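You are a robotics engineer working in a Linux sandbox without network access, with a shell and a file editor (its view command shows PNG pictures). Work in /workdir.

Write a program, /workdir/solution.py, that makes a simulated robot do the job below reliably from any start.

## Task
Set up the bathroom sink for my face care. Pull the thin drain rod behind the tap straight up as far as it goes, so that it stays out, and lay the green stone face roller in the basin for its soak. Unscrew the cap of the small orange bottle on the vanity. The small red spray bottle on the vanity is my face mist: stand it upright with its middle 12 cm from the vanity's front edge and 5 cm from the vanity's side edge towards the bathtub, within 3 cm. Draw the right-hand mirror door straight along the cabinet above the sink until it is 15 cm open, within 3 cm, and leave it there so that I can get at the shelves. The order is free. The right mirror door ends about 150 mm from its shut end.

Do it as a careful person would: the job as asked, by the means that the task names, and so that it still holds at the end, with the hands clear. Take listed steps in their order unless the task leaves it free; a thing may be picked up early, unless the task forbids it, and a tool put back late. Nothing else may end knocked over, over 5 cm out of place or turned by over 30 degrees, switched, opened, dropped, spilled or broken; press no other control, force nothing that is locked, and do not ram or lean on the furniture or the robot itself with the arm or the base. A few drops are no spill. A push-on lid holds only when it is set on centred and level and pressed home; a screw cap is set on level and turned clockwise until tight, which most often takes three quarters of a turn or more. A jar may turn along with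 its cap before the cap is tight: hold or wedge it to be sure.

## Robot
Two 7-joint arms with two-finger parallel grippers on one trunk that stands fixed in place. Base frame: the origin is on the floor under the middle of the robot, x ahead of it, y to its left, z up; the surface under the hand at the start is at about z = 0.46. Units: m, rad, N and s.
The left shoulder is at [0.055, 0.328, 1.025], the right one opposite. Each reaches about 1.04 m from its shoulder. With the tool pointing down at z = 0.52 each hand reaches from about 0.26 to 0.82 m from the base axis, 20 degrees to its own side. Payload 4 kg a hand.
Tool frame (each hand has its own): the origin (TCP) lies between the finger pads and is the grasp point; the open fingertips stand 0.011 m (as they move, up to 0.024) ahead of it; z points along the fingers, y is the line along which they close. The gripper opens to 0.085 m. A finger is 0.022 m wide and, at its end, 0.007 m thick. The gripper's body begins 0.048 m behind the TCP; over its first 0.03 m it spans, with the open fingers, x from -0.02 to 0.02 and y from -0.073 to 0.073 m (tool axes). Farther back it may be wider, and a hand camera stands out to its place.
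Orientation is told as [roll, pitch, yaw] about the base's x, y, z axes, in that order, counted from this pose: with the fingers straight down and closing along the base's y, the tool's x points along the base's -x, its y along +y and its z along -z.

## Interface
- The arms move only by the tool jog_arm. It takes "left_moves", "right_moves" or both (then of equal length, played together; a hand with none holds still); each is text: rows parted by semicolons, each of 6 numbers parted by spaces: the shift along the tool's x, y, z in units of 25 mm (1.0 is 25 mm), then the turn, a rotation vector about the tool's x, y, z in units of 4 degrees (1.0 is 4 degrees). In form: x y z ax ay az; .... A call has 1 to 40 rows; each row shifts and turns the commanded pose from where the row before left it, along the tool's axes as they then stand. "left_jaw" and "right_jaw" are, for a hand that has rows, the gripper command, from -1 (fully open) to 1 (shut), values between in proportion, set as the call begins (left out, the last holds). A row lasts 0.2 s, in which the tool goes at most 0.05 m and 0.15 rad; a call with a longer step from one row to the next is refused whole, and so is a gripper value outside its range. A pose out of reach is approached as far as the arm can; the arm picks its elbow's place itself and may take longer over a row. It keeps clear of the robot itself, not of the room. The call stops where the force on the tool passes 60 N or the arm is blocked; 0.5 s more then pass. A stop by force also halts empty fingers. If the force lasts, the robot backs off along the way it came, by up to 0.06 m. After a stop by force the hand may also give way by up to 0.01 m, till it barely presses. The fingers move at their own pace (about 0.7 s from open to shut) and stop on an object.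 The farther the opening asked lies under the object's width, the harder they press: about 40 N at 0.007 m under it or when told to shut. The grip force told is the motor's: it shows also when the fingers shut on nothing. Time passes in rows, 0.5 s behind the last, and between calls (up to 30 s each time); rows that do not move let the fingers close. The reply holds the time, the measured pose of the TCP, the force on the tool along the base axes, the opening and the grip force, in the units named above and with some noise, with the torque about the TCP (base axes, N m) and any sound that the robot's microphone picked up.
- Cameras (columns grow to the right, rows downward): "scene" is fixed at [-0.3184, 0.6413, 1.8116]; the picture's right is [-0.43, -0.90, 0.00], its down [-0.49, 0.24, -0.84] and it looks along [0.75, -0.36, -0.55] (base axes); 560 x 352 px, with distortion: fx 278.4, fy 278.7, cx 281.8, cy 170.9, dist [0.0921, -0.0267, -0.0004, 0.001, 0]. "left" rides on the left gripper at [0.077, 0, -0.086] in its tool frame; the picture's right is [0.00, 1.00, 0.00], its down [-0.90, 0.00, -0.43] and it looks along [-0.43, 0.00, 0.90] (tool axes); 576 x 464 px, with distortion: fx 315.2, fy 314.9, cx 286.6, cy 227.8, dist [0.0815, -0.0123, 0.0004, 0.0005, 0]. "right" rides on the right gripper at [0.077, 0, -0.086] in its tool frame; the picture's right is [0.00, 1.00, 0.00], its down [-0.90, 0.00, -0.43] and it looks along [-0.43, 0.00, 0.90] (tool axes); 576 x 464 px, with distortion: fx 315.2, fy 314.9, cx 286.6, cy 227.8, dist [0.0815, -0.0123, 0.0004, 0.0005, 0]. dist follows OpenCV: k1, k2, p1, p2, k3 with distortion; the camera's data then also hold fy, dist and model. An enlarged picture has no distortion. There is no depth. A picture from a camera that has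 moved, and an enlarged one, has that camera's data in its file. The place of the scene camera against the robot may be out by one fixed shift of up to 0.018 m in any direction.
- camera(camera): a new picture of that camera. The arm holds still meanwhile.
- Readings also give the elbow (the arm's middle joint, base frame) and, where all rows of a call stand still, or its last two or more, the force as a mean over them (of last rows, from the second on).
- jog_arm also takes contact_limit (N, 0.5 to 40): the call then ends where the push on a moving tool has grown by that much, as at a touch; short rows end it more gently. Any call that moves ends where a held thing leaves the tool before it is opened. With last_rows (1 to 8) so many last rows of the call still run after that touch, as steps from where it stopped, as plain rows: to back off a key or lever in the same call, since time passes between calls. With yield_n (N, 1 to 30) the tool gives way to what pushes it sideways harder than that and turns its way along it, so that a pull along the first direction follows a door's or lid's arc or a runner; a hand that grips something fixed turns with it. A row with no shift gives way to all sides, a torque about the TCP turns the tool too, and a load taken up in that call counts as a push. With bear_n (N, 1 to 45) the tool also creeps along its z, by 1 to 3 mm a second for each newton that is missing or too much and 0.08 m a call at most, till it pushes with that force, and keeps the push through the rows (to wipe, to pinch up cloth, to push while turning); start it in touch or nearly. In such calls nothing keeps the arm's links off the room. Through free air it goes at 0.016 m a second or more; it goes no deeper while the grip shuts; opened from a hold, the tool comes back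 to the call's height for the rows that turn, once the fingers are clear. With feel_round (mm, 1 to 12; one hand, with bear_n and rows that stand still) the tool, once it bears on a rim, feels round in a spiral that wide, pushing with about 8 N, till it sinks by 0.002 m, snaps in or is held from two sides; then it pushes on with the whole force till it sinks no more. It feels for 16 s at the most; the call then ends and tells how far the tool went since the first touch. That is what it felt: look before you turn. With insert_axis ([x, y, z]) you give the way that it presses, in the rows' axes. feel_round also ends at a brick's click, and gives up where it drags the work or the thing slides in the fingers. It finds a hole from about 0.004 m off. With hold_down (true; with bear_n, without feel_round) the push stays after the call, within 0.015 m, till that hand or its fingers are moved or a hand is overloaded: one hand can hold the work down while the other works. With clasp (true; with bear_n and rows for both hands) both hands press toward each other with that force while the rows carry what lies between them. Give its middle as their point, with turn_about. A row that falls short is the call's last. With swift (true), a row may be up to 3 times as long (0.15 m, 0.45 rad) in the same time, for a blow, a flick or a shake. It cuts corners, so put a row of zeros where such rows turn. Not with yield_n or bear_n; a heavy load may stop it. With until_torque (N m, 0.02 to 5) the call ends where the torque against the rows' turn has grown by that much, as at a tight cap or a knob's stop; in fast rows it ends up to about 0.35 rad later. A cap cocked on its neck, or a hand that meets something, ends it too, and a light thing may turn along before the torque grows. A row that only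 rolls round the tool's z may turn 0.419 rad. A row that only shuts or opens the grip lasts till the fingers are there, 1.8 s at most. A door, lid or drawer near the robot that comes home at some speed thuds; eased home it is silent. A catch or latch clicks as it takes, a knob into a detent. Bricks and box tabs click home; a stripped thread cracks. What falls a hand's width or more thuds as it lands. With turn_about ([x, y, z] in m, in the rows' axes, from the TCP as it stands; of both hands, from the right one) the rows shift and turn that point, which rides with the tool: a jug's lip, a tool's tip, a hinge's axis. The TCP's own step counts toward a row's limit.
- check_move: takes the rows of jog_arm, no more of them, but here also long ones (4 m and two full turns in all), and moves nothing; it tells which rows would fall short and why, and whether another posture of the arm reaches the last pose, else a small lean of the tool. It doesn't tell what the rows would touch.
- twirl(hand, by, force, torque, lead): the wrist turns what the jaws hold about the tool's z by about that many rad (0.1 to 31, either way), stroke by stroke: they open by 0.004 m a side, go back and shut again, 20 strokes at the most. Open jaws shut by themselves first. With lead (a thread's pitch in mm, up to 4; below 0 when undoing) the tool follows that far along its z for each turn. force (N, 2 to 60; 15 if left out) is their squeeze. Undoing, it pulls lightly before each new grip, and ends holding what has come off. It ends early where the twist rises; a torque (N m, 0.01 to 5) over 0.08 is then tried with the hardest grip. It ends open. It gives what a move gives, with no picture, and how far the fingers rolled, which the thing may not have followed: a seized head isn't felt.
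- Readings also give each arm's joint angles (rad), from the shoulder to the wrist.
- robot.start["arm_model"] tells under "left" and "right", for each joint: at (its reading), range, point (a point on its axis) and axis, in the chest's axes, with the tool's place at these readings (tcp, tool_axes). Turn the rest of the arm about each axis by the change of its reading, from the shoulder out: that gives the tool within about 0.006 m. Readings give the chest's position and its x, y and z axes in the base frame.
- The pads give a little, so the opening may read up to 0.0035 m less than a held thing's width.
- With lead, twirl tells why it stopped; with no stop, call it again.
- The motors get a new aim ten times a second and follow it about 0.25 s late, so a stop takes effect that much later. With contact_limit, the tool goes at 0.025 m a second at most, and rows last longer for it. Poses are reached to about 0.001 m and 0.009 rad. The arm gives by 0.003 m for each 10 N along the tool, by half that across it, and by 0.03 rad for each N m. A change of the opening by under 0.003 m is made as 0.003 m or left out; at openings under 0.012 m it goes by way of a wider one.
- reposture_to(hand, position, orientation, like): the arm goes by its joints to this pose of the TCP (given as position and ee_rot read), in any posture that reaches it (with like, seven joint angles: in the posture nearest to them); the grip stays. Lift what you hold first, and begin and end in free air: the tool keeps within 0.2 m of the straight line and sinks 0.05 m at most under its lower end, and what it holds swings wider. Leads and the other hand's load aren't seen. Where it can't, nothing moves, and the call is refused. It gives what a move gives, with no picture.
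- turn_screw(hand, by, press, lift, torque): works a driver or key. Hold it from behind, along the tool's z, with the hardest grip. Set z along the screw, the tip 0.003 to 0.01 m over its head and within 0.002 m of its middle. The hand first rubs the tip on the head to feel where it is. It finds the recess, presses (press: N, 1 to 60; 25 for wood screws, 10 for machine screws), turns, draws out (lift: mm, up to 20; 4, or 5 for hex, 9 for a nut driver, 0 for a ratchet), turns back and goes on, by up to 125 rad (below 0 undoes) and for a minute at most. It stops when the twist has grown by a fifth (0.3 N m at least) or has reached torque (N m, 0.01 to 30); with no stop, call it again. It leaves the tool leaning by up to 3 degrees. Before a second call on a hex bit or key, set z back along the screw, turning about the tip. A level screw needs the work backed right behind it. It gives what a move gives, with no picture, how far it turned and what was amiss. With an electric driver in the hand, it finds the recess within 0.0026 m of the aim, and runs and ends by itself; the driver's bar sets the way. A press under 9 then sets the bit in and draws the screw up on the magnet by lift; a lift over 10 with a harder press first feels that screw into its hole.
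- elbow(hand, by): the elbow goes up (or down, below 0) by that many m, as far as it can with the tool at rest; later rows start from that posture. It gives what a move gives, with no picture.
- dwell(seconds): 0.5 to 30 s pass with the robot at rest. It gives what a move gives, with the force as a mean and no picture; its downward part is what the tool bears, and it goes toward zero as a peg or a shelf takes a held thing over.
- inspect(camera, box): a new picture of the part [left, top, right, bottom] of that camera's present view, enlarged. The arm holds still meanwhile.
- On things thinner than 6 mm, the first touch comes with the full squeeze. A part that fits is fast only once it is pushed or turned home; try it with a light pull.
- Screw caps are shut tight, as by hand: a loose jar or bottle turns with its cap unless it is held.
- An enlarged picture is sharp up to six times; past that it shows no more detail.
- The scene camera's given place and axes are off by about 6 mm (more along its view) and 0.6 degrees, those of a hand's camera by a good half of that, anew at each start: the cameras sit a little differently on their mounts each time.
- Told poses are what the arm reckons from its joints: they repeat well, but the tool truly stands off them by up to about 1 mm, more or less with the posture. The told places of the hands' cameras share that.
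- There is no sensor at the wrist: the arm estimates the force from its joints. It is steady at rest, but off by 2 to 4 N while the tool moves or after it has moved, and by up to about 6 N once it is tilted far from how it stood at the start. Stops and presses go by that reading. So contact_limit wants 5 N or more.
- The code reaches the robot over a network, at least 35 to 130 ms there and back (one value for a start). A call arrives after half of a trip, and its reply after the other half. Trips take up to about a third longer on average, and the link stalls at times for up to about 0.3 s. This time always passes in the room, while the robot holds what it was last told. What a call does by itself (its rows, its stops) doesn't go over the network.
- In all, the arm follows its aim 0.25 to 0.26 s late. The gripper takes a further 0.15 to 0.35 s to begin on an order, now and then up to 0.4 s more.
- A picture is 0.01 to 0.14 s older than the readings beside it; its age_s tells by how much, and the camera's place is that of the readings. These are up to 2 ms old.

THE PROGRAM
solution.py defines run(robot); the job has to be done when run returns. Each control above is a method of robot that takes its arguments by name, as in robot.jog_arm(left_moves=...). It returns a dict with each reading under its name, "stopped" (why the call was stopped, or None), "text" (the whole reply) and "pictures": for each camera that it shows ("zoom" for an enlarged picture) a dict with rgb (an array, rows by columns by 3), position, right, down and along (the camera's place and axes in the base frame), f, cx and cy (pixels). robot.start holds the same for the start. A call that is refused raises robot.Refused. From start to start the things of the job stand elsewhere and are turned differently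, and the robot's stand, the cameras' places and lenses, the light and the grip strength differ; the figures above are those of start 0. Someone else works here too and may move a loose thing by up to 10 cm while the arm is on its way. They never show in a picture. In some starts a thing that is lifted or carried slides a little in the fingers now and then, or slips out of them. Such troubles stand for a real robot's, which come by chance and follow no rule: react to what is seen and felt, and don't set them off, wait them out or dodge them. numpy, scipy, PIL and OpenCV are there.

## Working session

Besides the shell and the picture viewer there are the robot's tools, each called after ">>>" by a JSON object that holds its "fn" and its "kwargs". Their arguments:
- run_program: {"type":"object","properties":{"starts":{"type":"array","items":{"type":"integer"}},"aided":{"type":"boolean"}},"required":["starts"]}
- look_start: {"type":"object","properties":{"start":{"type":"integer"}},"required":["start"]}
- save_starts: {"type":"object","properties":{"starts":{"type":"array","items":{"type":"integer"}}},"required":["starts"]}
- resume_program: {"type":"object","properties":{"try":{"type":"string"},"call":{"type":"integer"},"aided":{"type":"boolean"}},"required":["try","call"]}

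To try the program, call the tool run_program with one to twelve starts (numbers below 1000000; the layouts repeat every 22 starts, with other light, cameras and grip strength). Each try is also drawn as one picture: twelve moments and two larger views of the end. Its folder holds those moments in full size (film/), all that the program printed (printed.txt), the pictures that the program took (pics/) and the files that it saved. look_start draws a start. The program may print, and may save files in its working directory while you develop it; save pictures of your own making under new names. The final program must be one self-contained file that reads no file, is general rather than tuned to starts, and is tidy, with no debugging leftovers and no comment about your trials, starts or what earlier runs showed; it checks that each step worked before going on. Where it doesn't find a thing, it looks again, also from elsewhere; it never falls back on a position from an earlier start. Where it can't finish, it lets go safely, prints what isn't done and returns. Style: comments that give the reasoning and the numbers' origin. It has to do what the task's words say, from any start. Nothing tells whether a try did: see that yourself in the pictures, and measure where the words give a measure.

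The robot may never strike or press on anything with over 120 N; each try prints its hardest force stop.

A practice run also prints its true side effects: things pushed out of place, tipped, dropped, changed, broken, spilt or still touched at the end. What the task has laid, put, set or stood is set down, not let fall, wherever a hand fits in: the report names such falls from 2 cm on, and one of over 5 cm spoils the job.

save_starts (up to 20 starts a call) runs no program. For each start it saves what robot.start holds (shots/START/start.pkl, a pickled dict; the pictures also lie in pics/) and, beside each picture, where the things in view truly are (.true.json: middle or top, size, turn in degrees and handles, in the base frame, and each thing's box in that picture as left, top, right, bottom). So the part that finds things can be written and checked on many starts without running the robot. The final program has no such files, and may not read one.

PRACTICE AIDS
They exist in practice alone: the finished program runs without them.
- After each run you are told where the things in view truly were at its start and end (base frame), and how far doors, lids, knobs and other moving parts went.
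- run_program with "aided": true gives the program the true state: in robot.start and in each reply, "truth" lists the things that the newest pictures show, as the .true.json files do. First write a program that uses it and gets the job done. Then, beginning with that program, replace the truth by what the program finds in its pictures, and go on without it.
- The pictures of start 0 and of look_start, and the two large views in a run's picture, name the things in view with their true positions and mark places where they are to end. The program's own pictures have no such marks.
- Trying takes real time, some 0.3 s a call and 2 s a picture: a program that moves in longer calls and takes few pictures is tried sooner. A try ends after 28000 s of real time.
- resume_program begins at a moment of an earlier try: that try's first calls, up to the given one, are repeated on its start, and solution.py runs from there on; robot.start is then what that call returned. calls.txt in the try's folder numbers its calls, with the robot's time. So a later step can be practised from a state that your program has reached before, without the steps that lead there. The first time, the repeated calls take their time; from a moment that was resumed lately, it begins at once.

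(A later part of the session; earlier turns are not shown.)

```bash
cd /workdir; ls; ls runs | tail -20; wc -l src/*.py
```

```text
build.sh
data.py
dev_aid.py
dev_rep.py
dev_run.py
final.py
final.sh
final_047.py
geo.py
good_034.py
good_038.py
good_045.py
mont.py
old_f_job.py
pics
runs
shots
sim2.sh
sol.py
sol_015.py
sol_bg.py
sol_old.py
solution.py
src
src_034
src_038
src_045
src_047
start0
t_b.py
t_b2.py
t_bar.py
t_bot.py
t_c2.py
t_c3.py
t_c4.py
t_c5.py
t_c6.py
t_c7.py
t_cap.py
t_cap13.py
t_coarse.py
t_corner.py
t_edges.py
t_fit.py
t_grip.py
t_grip2.py
t_hsv.py
t_hue.py
t_job.py
t_look.py
t_m3.py
t_neck.py
t_neck2.py
t_ns.py
t_o.py
t_r2.py
t_r3.py
t_r4.py
t_r5.py
t_r6.py
t_rep.py
t_rim.py
t_side.py
t_sim.py
t_simbg.py
t_van.py
t_van2.py
t_wire.py
truth.py
v
x_head.py
x_run.py
xlib.py
039_start93
039_start94
039_start95
045_start102
045_start108
045_start21
045_start89
046_start21
047_start111
047_start114
047_start119
047_start120
047_start121
047_start122
047_start123
047_start124
047_start125
047_start128
047_start130
047_start131
   90 src/a_head.py
  123 src/b_geo.py
  428 src/c_see.py
  322 src/d_plan.py
  189 src/e_move.py
  761 src/f_job.py
   28 src/g_run.py
   11 src/y_debug.py
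 1952 total
```

```bash
cd /workdir; cat src/f_job.py
```

```text
# --------------------------------------------------------------- the job ----

MIST_GOAL = np.array([FRONT + 0.12, TUB_SIDE - 0.05, TOP])
DOOR_GOAL = 0.15
GOAL_SLACK = 0.015          # half of what the task allows for the mist and the door
ROLLER_BED = np.array([-0.02, 0.0, BASIN_FLOOR])        # the flat beside the drain
# Flat places along the front of the top, where the far hand reaches best.
WORK_SPOTS = [(-0.14, -0.25), (-0.19, -0.25), (-0.2, -0.19), (-0.2, -0.13), (-0.205, -0.06),
              (-0.2, 0.13)]
BOTTLE_COLOURS = {"mist": "red", "gel": "orange"}
# Openings with 0.007 to 0.014 to spare on each side; the mist stands 0.018 from the soap.
KNOB_OPENING, HANDLE_OPENING, ROLLER_OPENING = 0.026, 0.04, 0.04
BOTTLE_OPENING, CAP_OPENING = 0.054, 0.04
CARRY_HEIGHT = 0.007        # from so low a bottle that slips out stays standing
CAP_PRESS = 36              # a firm hand's push, well under the arm's stop at 60 N
CAP_LEAST = 0.0175          # an opening between the cap's 0.023 and the bare neck's 0.016
RIM_SLIDE = 0.007           # tips that sink by half the cap's height have slid off its rim
ALL_HEADINGS = range(-180, 180, 15)


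def bottle_grasp(foot, heading, dip, camera_up=True):
    """A grasp on a bottle's straight part, just above its middle of mass.

    The steeper the hand, the more it holds with its fingertips, so that the
    palm stays off the bottle's head.
    """
    axes, steep = aimed(heading, dip, camera_up), np.sin(np.radians(dip))
    return backed(pose(foot + (0.038 + 0.008 * steep) * UP, axes), 0.008 + 0.005 * steep)


def way_to(grasp, distance=0.06):
    """The two poses from which a hand looks on its way in, and the grasp itself."""
    before = backed(grasp, distance)
    return [shifted(before, max(SAFE_HEIGHT + 0.01 - before[2, 3], 0.02) * UP), before, grasp]


def lie_alike(place, other):
    """Whether two sightings agree, to within what an open hand has to spare."""
    shift, turn = gap_between(place, other)
    return np.linalg.norm(shift) < 0.01 and np.linalg.norm(turn) < 0.15


def off_the_flat(points):
    """0 where a small thing stands safely, 1 at the basin's rim or at an edge of the top."""
    return ramp(basin_radius(points), 1.2, 1.0) + ramp(edge_room(points), 0.03, 0.01)


class Job:
    """The five steps.  Each may be called again after a Trouble and goes on from what it sees."""

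    def __init__(self, robot):
        self.robot = robot
        self.hands = Hands(robot)
        self.planner = self.hands.planner
        for hand in HANDS:
            self.hands.raise_elbow(hand)
        self.homes = {hand: joints for hand, (joints, _) in self.planner.stands.items()}
        self.first_views = [View(picture) for picture in robot.start["pictures"].values()]
        self.near = None        # the hand whose shoulder is nearer to the basin
        self.calibration = dict.fromkeys(HANDS, 0.0)    # how well each camera's mount was fitted
        self.places = {}        # loose thing -> a pose on the surface under its middle
        self.loaded = set()     # the hands that hold a loose thing
        self.rod = 0.0          # how far it is out
        self.door = 0.0         # how far it is open
        self.gel_home = None    # where the bottle has to go back to, once it was moved
        self.heads = {"mist": SPRAY_HEAD, "gel": CAP}      # what tops the bottles at present

    # --- looking ---

    def view_from_above(self, spot, distance, headings=ALL_HEADINGS):
        """Let the near hand's camera look down on a spot of the top, as straight as it can."""
        options = []
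        for heading, slant in product(headings, (0, 15, 30)):
            along, axes = aimed(heading, 90 - slant)[:, 2], aimed(heading, 90 - slant - CAMERA_DIP)
            camera = np.r_[spot[:2], TOP] - distance * along
            options.append((2 * [pose(camera - axes @ CAMERA_IN_TOOL, axes)], slant / 20))
        choices = self.planner.rank(self.near, options, [(FULL_OPENING,)], least=FREE_MARGIN)
        self.hands.travel(choices, FULL_OPENING)
        return self.hands.look(self.near)

    def other_headings(self):
        """Headings from which the near hand's fingers hide other things than they do now."""
        now = heading_of(self.hands.tool(self.near)[:3, 2])
        return [heading for heading in ALL_HEADINGS if abs(degrees_between(now, heading)) > 50]

    def sight_vanity(self):
        """The vanity's rough place; if need be, the hands roll on the spot and look again."""
        hands = self.hands
        for roll in (0, 60, -120, 60):
            for hand in HANDS if roll else ():
                hands.jog(hand, [rolled(hands.aim(hand), roll)], contact_limit=10)
                self.first_views.append(hands.look(hand))
            place = find_vanity(self.first_views)
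            if place is not None:
                return place
        raise Trouble("the vanity doesn't show in the pictures")

    def locate_vanity(self):
        """Find the vanity roughly from where the hands are, then exactly from above."""
        hands = self.hands
        self.planner.set_frame(level_pose(*self.sight_vanity()))
        hand = self.near = min(HANDS, key=lambda h: np.hypot(*self.planner.arms[h].shoulder[:2]))
        shots, headings = [], ALL_HEADINGS
        # From the last, lowest place both fingers show before the bright top.
        for spot, distance in (((-0.08, -0.13), 0.46), ((-0.05, 0.13), 0.46), ((-0.04, 0.0), 0.36)):
            shots.append((self.view_from_above(spot, distance, headings),
                          hands.in_base(hand), hands.width(hand)))
            headings = self.other_headings()
        views = [view for view, _, _ in shots]
        self.first_views += views       # for the next try, should this one fail
        place = find_vanity(views)
        if place is None:
            raise Trouble("the vanity doesn't show from above")
        place, mount, share = fit_vanity(shots, place, fit_mount(*shots[-1])[0])
        if DEBUG: print('vanity', place, 'mount', mount, 'share', share, 'match', find_vanity.match)
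        if share < 0.4:
            raise Trouble("the vanity's edges don't show where they should")
        self.planner.set_frame(level_pose(*place))
        hands.mounts[hand], self.calibration[hand] = mount, 1.0
        for view in views:
            view.frame, view.mount = self.planner.frame, mount
        for name in ("mist", "gel", "roller"):
            self.find(name, views)

    def find(self, name, views, anywhere=False):
        """Look for a loose thing in pictures; notes and returns its place, or returns None."""
        around = None if anywhere or name not in self.places else spot_of(self.places[name])
        place = (find_roller(views, TOP, around) if name == "roller"
                 else find_bottle(views, BOTTLE_COLOURS[name], self.heads[name], around))
        if place is not None:
            self.put(name, place)
        if DEBUG: report(self, name, place)
        return place

    def put(self, name, place):
        """Note a loose thing's place, also as something for the arms to keep clear of."""
        self.places[name] = place
        x, y, foot = spot_of(place)
        if name == "roller":
            parts = [(*moved(place, [along, 0, 0])[:2], 0.018, foot, foot + 0.018)
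                     for along in np.linspace(-0.055, 0.055, 5)]
        elif name == "cap":
            parts = [(x, y, CAP_RADIUS, foot, foot + CAP_HEIGHT)]
        else:
            parts = [(x, y, max(radius for radius, _ in part), foot, foot + part[-1][1])
                     for part in (BOTTLE_BODY, self.heads[name])]
        self.planner.things[name] = parts

    def survey(self, name):
        """Yield views of the top from several places, first from near where a thing last was."""
        spots = [(-0.08, -0.15), (-0.05, 0.15), (-0.15, 0.0), (0.03, -0.2), (0.03, 0.2)]
        if name in self.places:
            spots.insert(0, 0.7 * spot_of(self.places[name]))
        self.stow(other_hand(self.near))
        headings = ALL_HEADINGS
        for spot in spots:
            yield self.view_from_above(spot, 0.4, headings)
            headings = self.other_headings()

    def search(self, name):
        """Look for a loose thing all over the top; notes and returns its place."""
        for view in self.survey(name):
            place = self.find(name, [view], anywhere=True)
            if place is not None:
                return place
        raise Trouble(f"the {name} doesn't show standing or lying on the vanity as it should")

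    def close_look(self, hand):
        """A picture by a hand near its work.  The far hand's camera is calibrated on these."""
        view = self.hands.look(hand)
        if self.calibration[hand] < 0.8:
            mount, share = fit_mount(view, self.hands.in_base(hand), self.hands.width(hand))
            if DEBUG: print('mount', hand, mount, share)
            if share > max(self.calibration[hand], 0.55) and (abs(mount) < 3 * MOUNT_SPREAD).all():
                view.mount = self.hands.mounts[hand] = mount
                self.calibration[hand] = share
        return view

    def find_bar(self, hand, near, size, sign, reach, what):
        """The y of the rod or the handle before the hand; if need be, look again from aside."""
        hands, here = self.hands, self.hands.aim(hand)
        for aside in (0.0, 0.02, -0.02):
            if aside:
                hands.line(hand, shifted(backed(here, 0.02), aside * SIDEWAYS))
            seen = find_upright_bar(self.close_look(hand), near, size, sign, reach)
            if aside:
                hands.line(hand, here)
            if seen is not None:
                return seen
        raise Trouble(f"the {what} doesn't show")

    # --- going to and from the work ---

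    def stow(self, hand):
        """Take an arm out of the way: the near one high over the top, the other as it began."""
        if hand == self.near:
            self.view_from_above((-0.06, 0.0), 0.48)
        elif np.abs(self.planner.stands[hand][0] - self.homes[hand]).max() > 0.3:
            self.hands.travel([Choice(0.0, hand, self.homes[hand], None, [], [])], FULL_OPENING)

    def close_in(self, name, choice, wary):
        """Go from a choice's first pose to its grasp, with a look before each step.

        Returns the script, set on the thing as seen; or None, with the hand drawn back,
        if the thing has been moved.  Close up the fingers may hide it: only a wary hand
        gives up there for not seeing it.
        """
        hands, hand, script = self.hands, choice.hand, choice.script.copy()
        planned = place = self.places[name]
        way_out = [hands.aim(hand)]
        for step, back in enumerate((0.06, 0.04, 0.02, 0.0, None)):
            far, view = step < 2, self.close_look(hand)
            seen = {other: self.find(other, [view]) for other in list(self.places)
                    if other == name or far and other != "cap"}[name]
            if seen is None and (far or wary):
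                break
            if seen is not None and not lie_alike(seen, planned if far else place):
                break
            if far:
                place = seen
                script[:4] = place @ np.linalg.inv(planned) @ choice.script[:4]
                if not self.planner.rank_from_here(
                        hand, [(script[step + 1:], 0.0)], choice.legs[step:], 0.0):
                    break
            self.put(name, place)
            if back is None:
                hands.settle(hand, script[2])
                return script
            way_out.insert(0, hands.aim(hand))
            if hands.jog(hand, [backed(script[2], back)], contact_limit=15):
                break
        if DEBUG: print('   BACK OUT', name, step, seen is None)
        hands.line(hand, *way_out)
        if seen is None:
            self.search(name)
        return None

    def reach_for(self, name, plan, opening):
        """Bring an open hand round a loose thing, following it if someone moves it.

        plan(place) gives choices whose scripts begin with way_to()'s poses and the lifted
        grasp.  Returns the hand and the script, those four poses set on the thing as seen.
        """
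        for count in range(5):
            place = self.places[name] if name in self.places else self.search(name)
            choice = self.hands.travel(plan(place), opening)
            script = self.close_in(name, choice, wary=not count)
            if script is not None:
                return choice.hand, script
        raise Trouble(f"the {name} isn't found twice in the same place")

    def carry(self, hand, way, beneath, opening):
        """Carry what a hand holds along a way, set it down by touch and let go of it.

        The hand goes down until it feels the touch, at most to the pose beneath.
        """
        hands, width = self.hands, self.hands.width(hand)
        self.loaded.add(hand)
        hands.line(hand, *way, speed=0.08)
        touched = hands.lower(hand, beneath)
        if DEBUG: print('set down', touched, hands.tool(hand)[:3, 3] - beneath[:3, 3], hands.force(hand), hands.width(hand))
        if hands.width(hand) < width - 0.005:
            raise Trouble("it has slipped out of the fingers")
        if not touched:
            raise Trouble("nothing bears it where it should be set down")
        hands.grip(hand, opening)
        self.loaded.discard(hand)

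    def withdraw(self, hand):
        """Draw an open hand back along its fingers and then up, by the clearest way there is."""
        tool = self.hands.aim(hand)
        options = [(way_to(tool, back)[1::-1], abs(back - 0.06))
                   for back in (0.002, 0.03, 0.06, 0.1, 0.14)]
        legs = 2 * [(self.hands.width(hand), ("vanity", "cabinet", "handle", *self.places))]
        choices = (self.planner.rank_from_here(hand, options, legs)
                   or self.planner.rank_from_here(hand, options, legs, least=-0.01))
        # If no way is known to be clear, the one that the hand came by is the best bet.
        self.hands.jog(hand, choices[0].script[1:] if choices else [backed(tool, 0.05)],
                       contact_limit=15)

    def let_go(self):
        """After a trouble: set down what is carried, open the hands and draw them back."""
        hands = self.hands
        if self.near is None:       # the room isn't known yet, and nothing has been touched
            return
        for hand in sorted(HANDS, key=lambda hand: -hands.tool(hand)[2, 3]):
            hands.ease(hand)
            if hand in self.loaded and hands.width(hand) > 0.005:
                hands.lower(hand, shifted(hands.aim(hand), -0.14 * UP))
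            self.loaded.discard(hand)
            if hands.reading[f"{hand}_grip_force"] > 5:
                hands.grip(hand, hands.width(hand) + 0.02 if hands.width(hand) > 0.005 else 0.05)
            if (self.planner.clearance(hand, *self.planner.stands[hand]) < FREE_MARGIN
                    or hands.tool(hand)[2, 3] < SAFE_HEIGHT):
< truncated lines 297-479 >
...d), (1.0, goal)))
            lifted = [shifted(tool, CARRY_HEIGHT * UP) for tool in (grasp, over_bend, stood)]
            options.append(([*way_to(grasp), *lifted, *way_to(stood)[::-1]],
                            abs(dip - 45) / 100 + abs(swing) / 60))
        legs = (2 * [(BOTTLE_OPENING,)] + 4 * [(2 * BOTTLE_RADIUS, (), (name,))]
                + 2 * [(BOTTLE_OPENING, (), (name,))])
        return [choice for hand in HANDS for choice in self.planner.rank(hand, options, legs)]

    def stands_at(self, name, goal):
        return np.linalg.norm(spot_of(self.places[name]) - goal) < GOAL_SLACK

    def carry_bottle(self, name, goal, swings):
        """Stand a bottle at a goal, turned by one of the swings (degrees)."""
        hands = self.hands
        hand, script = self.reach_for(
            name, lambda place: self.carry_choices(name, spot_of(place), goal, swings),
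            BOTTLE_OPENING)
        *way, stood, before, above = script[3:]
        hands.take(hand, 2 * BOTTLE_RADIUS, f"{name} bottle")
        if name == "gel" and self.gel_home is None:
            self.gel_home = spot_of(self.places[name])
        foot = np.linalg.solve(script[2], self.places[name][:, 3])
        try:
            self.carry(hand, way, shifted(stood, -0.012 * UP), BOTTLE_OPENING)
        finally:    # wherever the hand has got to, the bottle is near it
            self.put(name, pose(np.r_[(hands.tool(hand) @ foot)[:2], TOP], np.eye(3)))
        hands.line(hand, before, above)
        if self.find(name, [self.close_look(hand)]) is None:
            self.search(name)
        if not self.stands_at(name, goal):
            raise Trouble(f"the {name} bottle doesn't stand where it was to be set down")

    def place_mist(self):
        if "mist" not in self.places or not self.stands_at("mist", MIST_GOAL):
            self.carry_bottle("mist", MIST_GOAL, (0, -30, 30, -60, 60))
        self.stow(other_hand(self.near))

    # --- the cap ---

    def turn_choices(self, hand, foot, heading):
        """Ways for a hand to come down on the cap and roll 60 degrees each way, and 10 more."""
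        options = []
        # The fingertips end 0.004 over the cap's lower edge, which rises by 0.003 as it turns.
        tcp = foot + (CAP_FOOT + 0.004 + tip_lead(2 * CAP_RADIUS)) * UP
        for turn in range(-180, 180, 30):
            grasp = pose(tcp, aimed(heading + turn, 90))
            # Best with the camera facing the holding hand, whose fingers then hide least.
            options.append(([backed(grasp, 0.07), grasp, rolled(grasp, -70), rolled(grasp, 70)],
                            abs(turn) / 200))
        return self.planner.rank(hand, options, 3 * [(CAP_OPENING, ("gel",))], least=0.004)

    def hold_choices(self, place):
        """Ways to hold the bottle from the side that leave the other hand room on the cap.

        At a dip of 14 degrees the hand just clears both the top and the turning hand.
        """
        planner, foot, choices = self.planner, spot_of(place), []
        options = [(way_to(bottle_grasp(foot, heading, 14)), 0.0) for heading in ALL_HEADINGS]
        for holder in HANDS:
            turner, stand, headings = other_hand(holder), planner.stands[holder], []
            if not self.turn_choices(turner, foot, 0.0):
                continue
            for hold in planner.rank(holder, options, 2 * [(BOTTLE_OPENING,)]):
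                heading = round(heading_of(hold.script[0][:3, 2]))
                if heading not in headings and len(headings) < 4:
                    headings.append(heading)
                    planner.stands[holder] = (hold.last, 2 * BOTTLE_RADIUS)
                    choices += [hold._replace(cost=hold.cost + turn.cost)
                                for turn in self.turn_choices(turner, foot, heading)[:1]]
            planner.stands[holder] = stand
        return choices

    def work_spot(self):
        """The nearest place on the top where both hands can work on the bottle."""
        place = self.places["gel"]
        spots = [np.array([x, y, TOP]) for x, y in WORK_SPOTS]
        spots.sort(key=lambda spot: np.linalg.norm(spot - spot_of(place)))
        try:
            for spot in [spot_of(place)] + spots:
                self.put("gel", pose(spot, np.eye(3)))
                if (self.planner.room_distance(spot + 0.01 * UP, ("vanity", "gel")) > 0.03
                        and self.hold_choices(self.places["gel"])):
                    return spot
        finally:
            self.put("gel", place)
        raise Trouble("there is no place where both hands reach the bottle")

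    def cap_choices(self, hand, foot):
        """Ways for a hand to set the cap down beside the bottle, off the bottle's way home."""
        tool = self.hands.aim(hand)
        home = foot if self.gel_home is None else self.gel_home
        bend = self.bend_between("gel", foot, home)
        way_home = np.vstack([np.linspace(foot, bend, 20), np.linspace(bend, home, 20)])
        options = []
        for heading, distance, roll in product(
                ALL_HEADINGS, (0.055, 0.07, 0.09, 0.12, 0.16), range(-150, 61, 30)):
            spot = foot + distance * aimed(heading, 0)[:, 2]
            if off_the_flat(spot) < 0.5 and np.linalg.norm(way_home - spot, axis=1).min() > 0.05:
                over = shifted(rolled(tool, roll), (spot - spot_of(tool)) * [1, 1, 0])
                # There the fingertips are 0.01 above the top.
                low = shifted(over, (TOP + 0.01 + tip_lead(2 * CAP_RADIUS) - tool[2, 3]) * UP)
                options.append(([over, low, shifted(low, -0.008 * UP), shifted(over, 0.04 * UP)],
                                10 * distance + 2 * off_the_flat(spot) + abs(roll) / 200))
        legs = [(2 * CAP_RADIUS,)] + 3 * [(CAP_OPENING, ("vanity",))]
        return self.planner.rank_from_here(hand, options, legs, least=0.004)

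    def lay_cap(self, choices):
        if not choices:
            raise Trouble("there is no room to set the cap down")
        hand, (_, over, low, laid, clear) = choices[0].hand, choices[0].script
        self.heads["gel"] = BOTTLE_NECK
        self.carry(hand, [over, low], shifted(laid, -0.01 * UP), CAP_OPENING)
        self.put("cap", pose(np.r_[laid[:2, 3], TOP], np.eye(3)))
        self.hands.line(hand, clear)
        self.stow(hand)

    def leave_bottle(self, hand, grasp):
        # The pull on the cap may have raised the bottle by a millimetre or two.
        self.hands.lower(hand, shifted(grasp, -0.002 * UP))
        self.hands.grip(hand, BOTTLE_OPENING)
        self.loaded.discard(hand)
        self.withdraw(hand)
        self.stow(hand)

    def take_rim(self, hand, grasp):
        """Shut the fingertips on the cap as high up as they will stay: 0.002 under its top.

        Any higher they ride up and shut on nothing, so the hand feels for that height
        by halving its step each time it has passed it.
        """
        hands, step = self.hands, -0.002
        hands.settle(hand, shifted(grasp, 0.009 * UP))
        for _ in range(20):
            met = hands.grip(hand, 0.0) > CAP_LEAST
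            if DEBUG: print('   feel', round(hands.tool(hand)[2, 3], 4), round(hands.aim(hand)[2, 3], 4), hands.width(hand))
            if met and -0.0006 < step < 0:
                return
            hands.grip(hand, CAP_OPENING)
            if met != (step > 0):
                step = -np.sign(step) * max(abs(step) / 2, 0.0005)
            if not -0.003 < hands.aim(hand)[2, 3] + step - grasp[2, 3] < 0.017:
                break
            hands.line(hand, shifted(hands.aim(hand), step * UP))
        raise Trouble("the fingers don't meet the cap's rim")

    def loosen_cap(self, hand, grasp):
        """Break the cap's seal; grasp is the pose for a full grip on it.

        The seal takes some 0.45 N m, and a weak grip slips at half of that.  So the
        fingertips are shut on the rim of the cap's top, where they wedge, and press
        down while they turn, as one does with a tight cap.  Returns whether they held.
        """
        hands = self.hands
        self.take_rim(hand, rolled(grasp, -30))
        hands.ease(hand)
        if DEBUG: print('rim', round(hands.aim(hand)[2, 3] - grasp[2, 3], 4), hands.width(hand), hands.tool(hand)[:3, 3], hands.force(hand))
        rim, rest = hands.aim(hand), hands.force(hand)[2]
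        # The arm gives by 0.35 to 0.85 mm for each newton, by its posture: three steps get there.
        give, stopped = 0.00035, None
        for _ in range(3):
            sunk = rim[2, 3] - hands.tool(hand)[2, 3]
            if stopped or sunk > RIM_SLIDE:
                break
            stopped = hands.jog(hand, [shifted(rim, -(sunk + give * CAP_PRESS) * UP)], speed=0.02)
            lag = hands.tool(hand)[2, 3] - hands.aim(hand)[2, 3]
            give = np.clip(lag / max(hands.force(hand)[2] - rest, 5.0), 0.0003, 1.5 * give)
            if DEBUG: print('  pressed', hands.width(hand), hands.tool(hand)[:3, 3], hands.force(hand), round(lag, 4))
        if not stopped:
            hands.jog(hand, [rolled(hands.aim(hand), 60)])      # the seal holds for 30 degrees
        if DEBUG: print('  turned', hands.width(hand), hands.tool(hand)[:3, 3], hands.force(hand), [(x['yaw'], x['tilt']) for x in self.robot.camera(camera=other_hand(hand)).get('truth') or [] if 'gel' in x['name']])
        sunk = rim[2, 3] - hands.tool(hand)[2, 3]
        held = not stopped and sunk < RIM_SLIDE and hands.width(hand) > CAP_LEAST
        hands.ease(hand)
        hands.grip(hand, CAP_OPENING)
        return held

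    def cap_is_free(self, hand):
        """Lift the gripped cap by 0.006: while the thread holds it, the arms give instead.

        A free cap is lifted clear of the neck.
        """
        hands, holder = self.hands, other_hand(hand)
        hands.ease(hand)
        seat, apart = hands.aim(hand), hands.tool(hand)[2, 3] - hands.tool(holder)[2, 3]
        hands.jog(hand, [shifted(seat, 0.006 * UP)], speed=0.02)
        if DEBUG: print('  lifted', round(hands.tool(hand)[2, 3] - hands.tool(holder)[2, 3] - apart, 4), hands.tool(hand)[:3, 3], hands.force(hand), hands.force(holder), hands.width(hand), hands.width(holder))
        if (hands.tool(hand)[2, 3] - hands.tool(holder)[2, 3] > apart + 0.003
                and not hands.jog(hand, [shifted(seat, 0.02 * UP)], speed=0.01, contact_limit=8)
                and hands.width(hand) > CAP_LEAST):
            return True
        if hands.width(hand) < CAP_LEAST:
            self.heads["gel"] = BOTTLE_NECK     # until a look tells better
            raise Trouble("the cap has slipped out of the fingers")
        hands.jog(hand, [seat], speed=0.02)
        return False

    def turn_cap_off(self, hand, planned):
        """Turn the cap, a third of a turn with each grip, until it comes up off the neck."""
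        hands, grasp = self.hands, planned
        for stroke in range(21):
            # The first stroke centres the hand.  The thread is 1.3 turns long, so a cap
            # that is still on after five more strokes is still sealed.
            for _ in range(3 if stroke % 5 == 1 else 0):
                if self.loosen_cap(hand, grasp):
                    break
            hands.settle(hand, rolled(grasp, -60))
            hands.take(hand, 2 * CAP_RADIUS, "cap")
            hands.ease(hand)
            hands.line(hand, rolled(hands.aim(hand), 120))
            # The cap draws the hand onto its axis, which the pictures tell to within 0.003.
            off = (spot_of(hands.tool(hand)) - spot_of(planned)) * [1, 1, 0]
            grasp = shifted(planned, off.clip(-0.003, 0.003))
            if self.cap_is_free(hand):
                self.loaded.add(hand)
                return
            hands.grip(hand, CAP_OPENING)
        raise Trouble("the cap doesn't come off")

    def unscrew(self):
        """Hold the bottle with one hand while the other turns the cap off and sets it down."""
        hands = self.hands
        holder, hold = self.reach_for("gel", self.hold_choices, BOTTLE_OPENING)
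        hands.take(holder, 2 * BOTTLE_RADIUS, "gel bottle")
        self.loaded.add(holder)
        turner, planned = other_hand(holder), spot_of(self.places["gel"])
        heading = heading_of(hold[2][:3, 2])
        turn = hands.travel(self.turn_choices(turner, planned, heading), CAP_OPENING)
        # The holding fingers have centred the bottle between them; how deep it stands in
        # them shows better from above.
        self.find("gel", [self.close_look(turner)])
        deeper, off = np.cross(hold[2][:3, 1], UP), spot_of(self.places["gel"]) - planned
        foot = planned + deeper * np.clip(off @ deeper / 2, -0.003, 0.003)
        self.turn_cap_off(turner, shifted(turn.script[1], foot - planned))
        choices = self.cap_choices(turner, foot)
        if choices:
            self.lay_cap(choices)
            self.leave_bottle(holder, hold[2])
        else:       # in a corner the holding hand may cover all of the top that is free
            self.leave_bottle(holder, hold[2])
            self.lay_cap(self.cap_choices(turner, foot))

    def check_cap_off(self):
        """Look from above where the orange bottle stands and that its neck is bare."""
        for view in self.survey("gel"):
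            for head in (CAP, BOTTLE_NECK):
                place = find_bottle([view], BOTTLE_COLOURS["gel"], head)
                if DEBUG: print('cap check', head is CAP, None if place is None else (spot_of(place), head_shows(view, spot_of(place), head)))
                if place is not None and head_shows(view, spot_of(place), head):
                    self.heads["gel"] = head
                    self.put("gel", place)
                    if head is CAP:
                        raise Trouble("the cap still shows on the bottle")
                    return
        raise Trouble("the orange bottle doesn't show standing on the vanity")

    def open_gel(self):
        """Unscrew the cap; if both hands can't reach the bottle, fetch it and take it back."""
        if self.heads["gel"] is CAP:
            if "gel" not in self.places:
                self.search("gel")
            for hand in HANDS:
                self.stow(hand)
            spot = self.work_spot()
            if DEBUG: print('work spot', spot)
            if not self.stands_at("gel", spot):
                self.carry_bottle("gel", spot, (0,))
                for hand in HANDS:
                    self.stow(hand)
            self.unscrew()
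        self.check_cap_off()
        if self.gel_home is not None and not self.stands_at("gel", self.gel_home):
            for hand in HANDS:
                self.stow(hand)
            self.carry_bottle("gel", self.gel_home, (0,))
        self.stow(other_hand(self.near))

    # --- the end ---

    def review(self):
        """Look at the mist once more, since someone else works here, and leave the hands clear."""
        self.search("mist")
        self.place_mist()
        self.stow(self.near)
```

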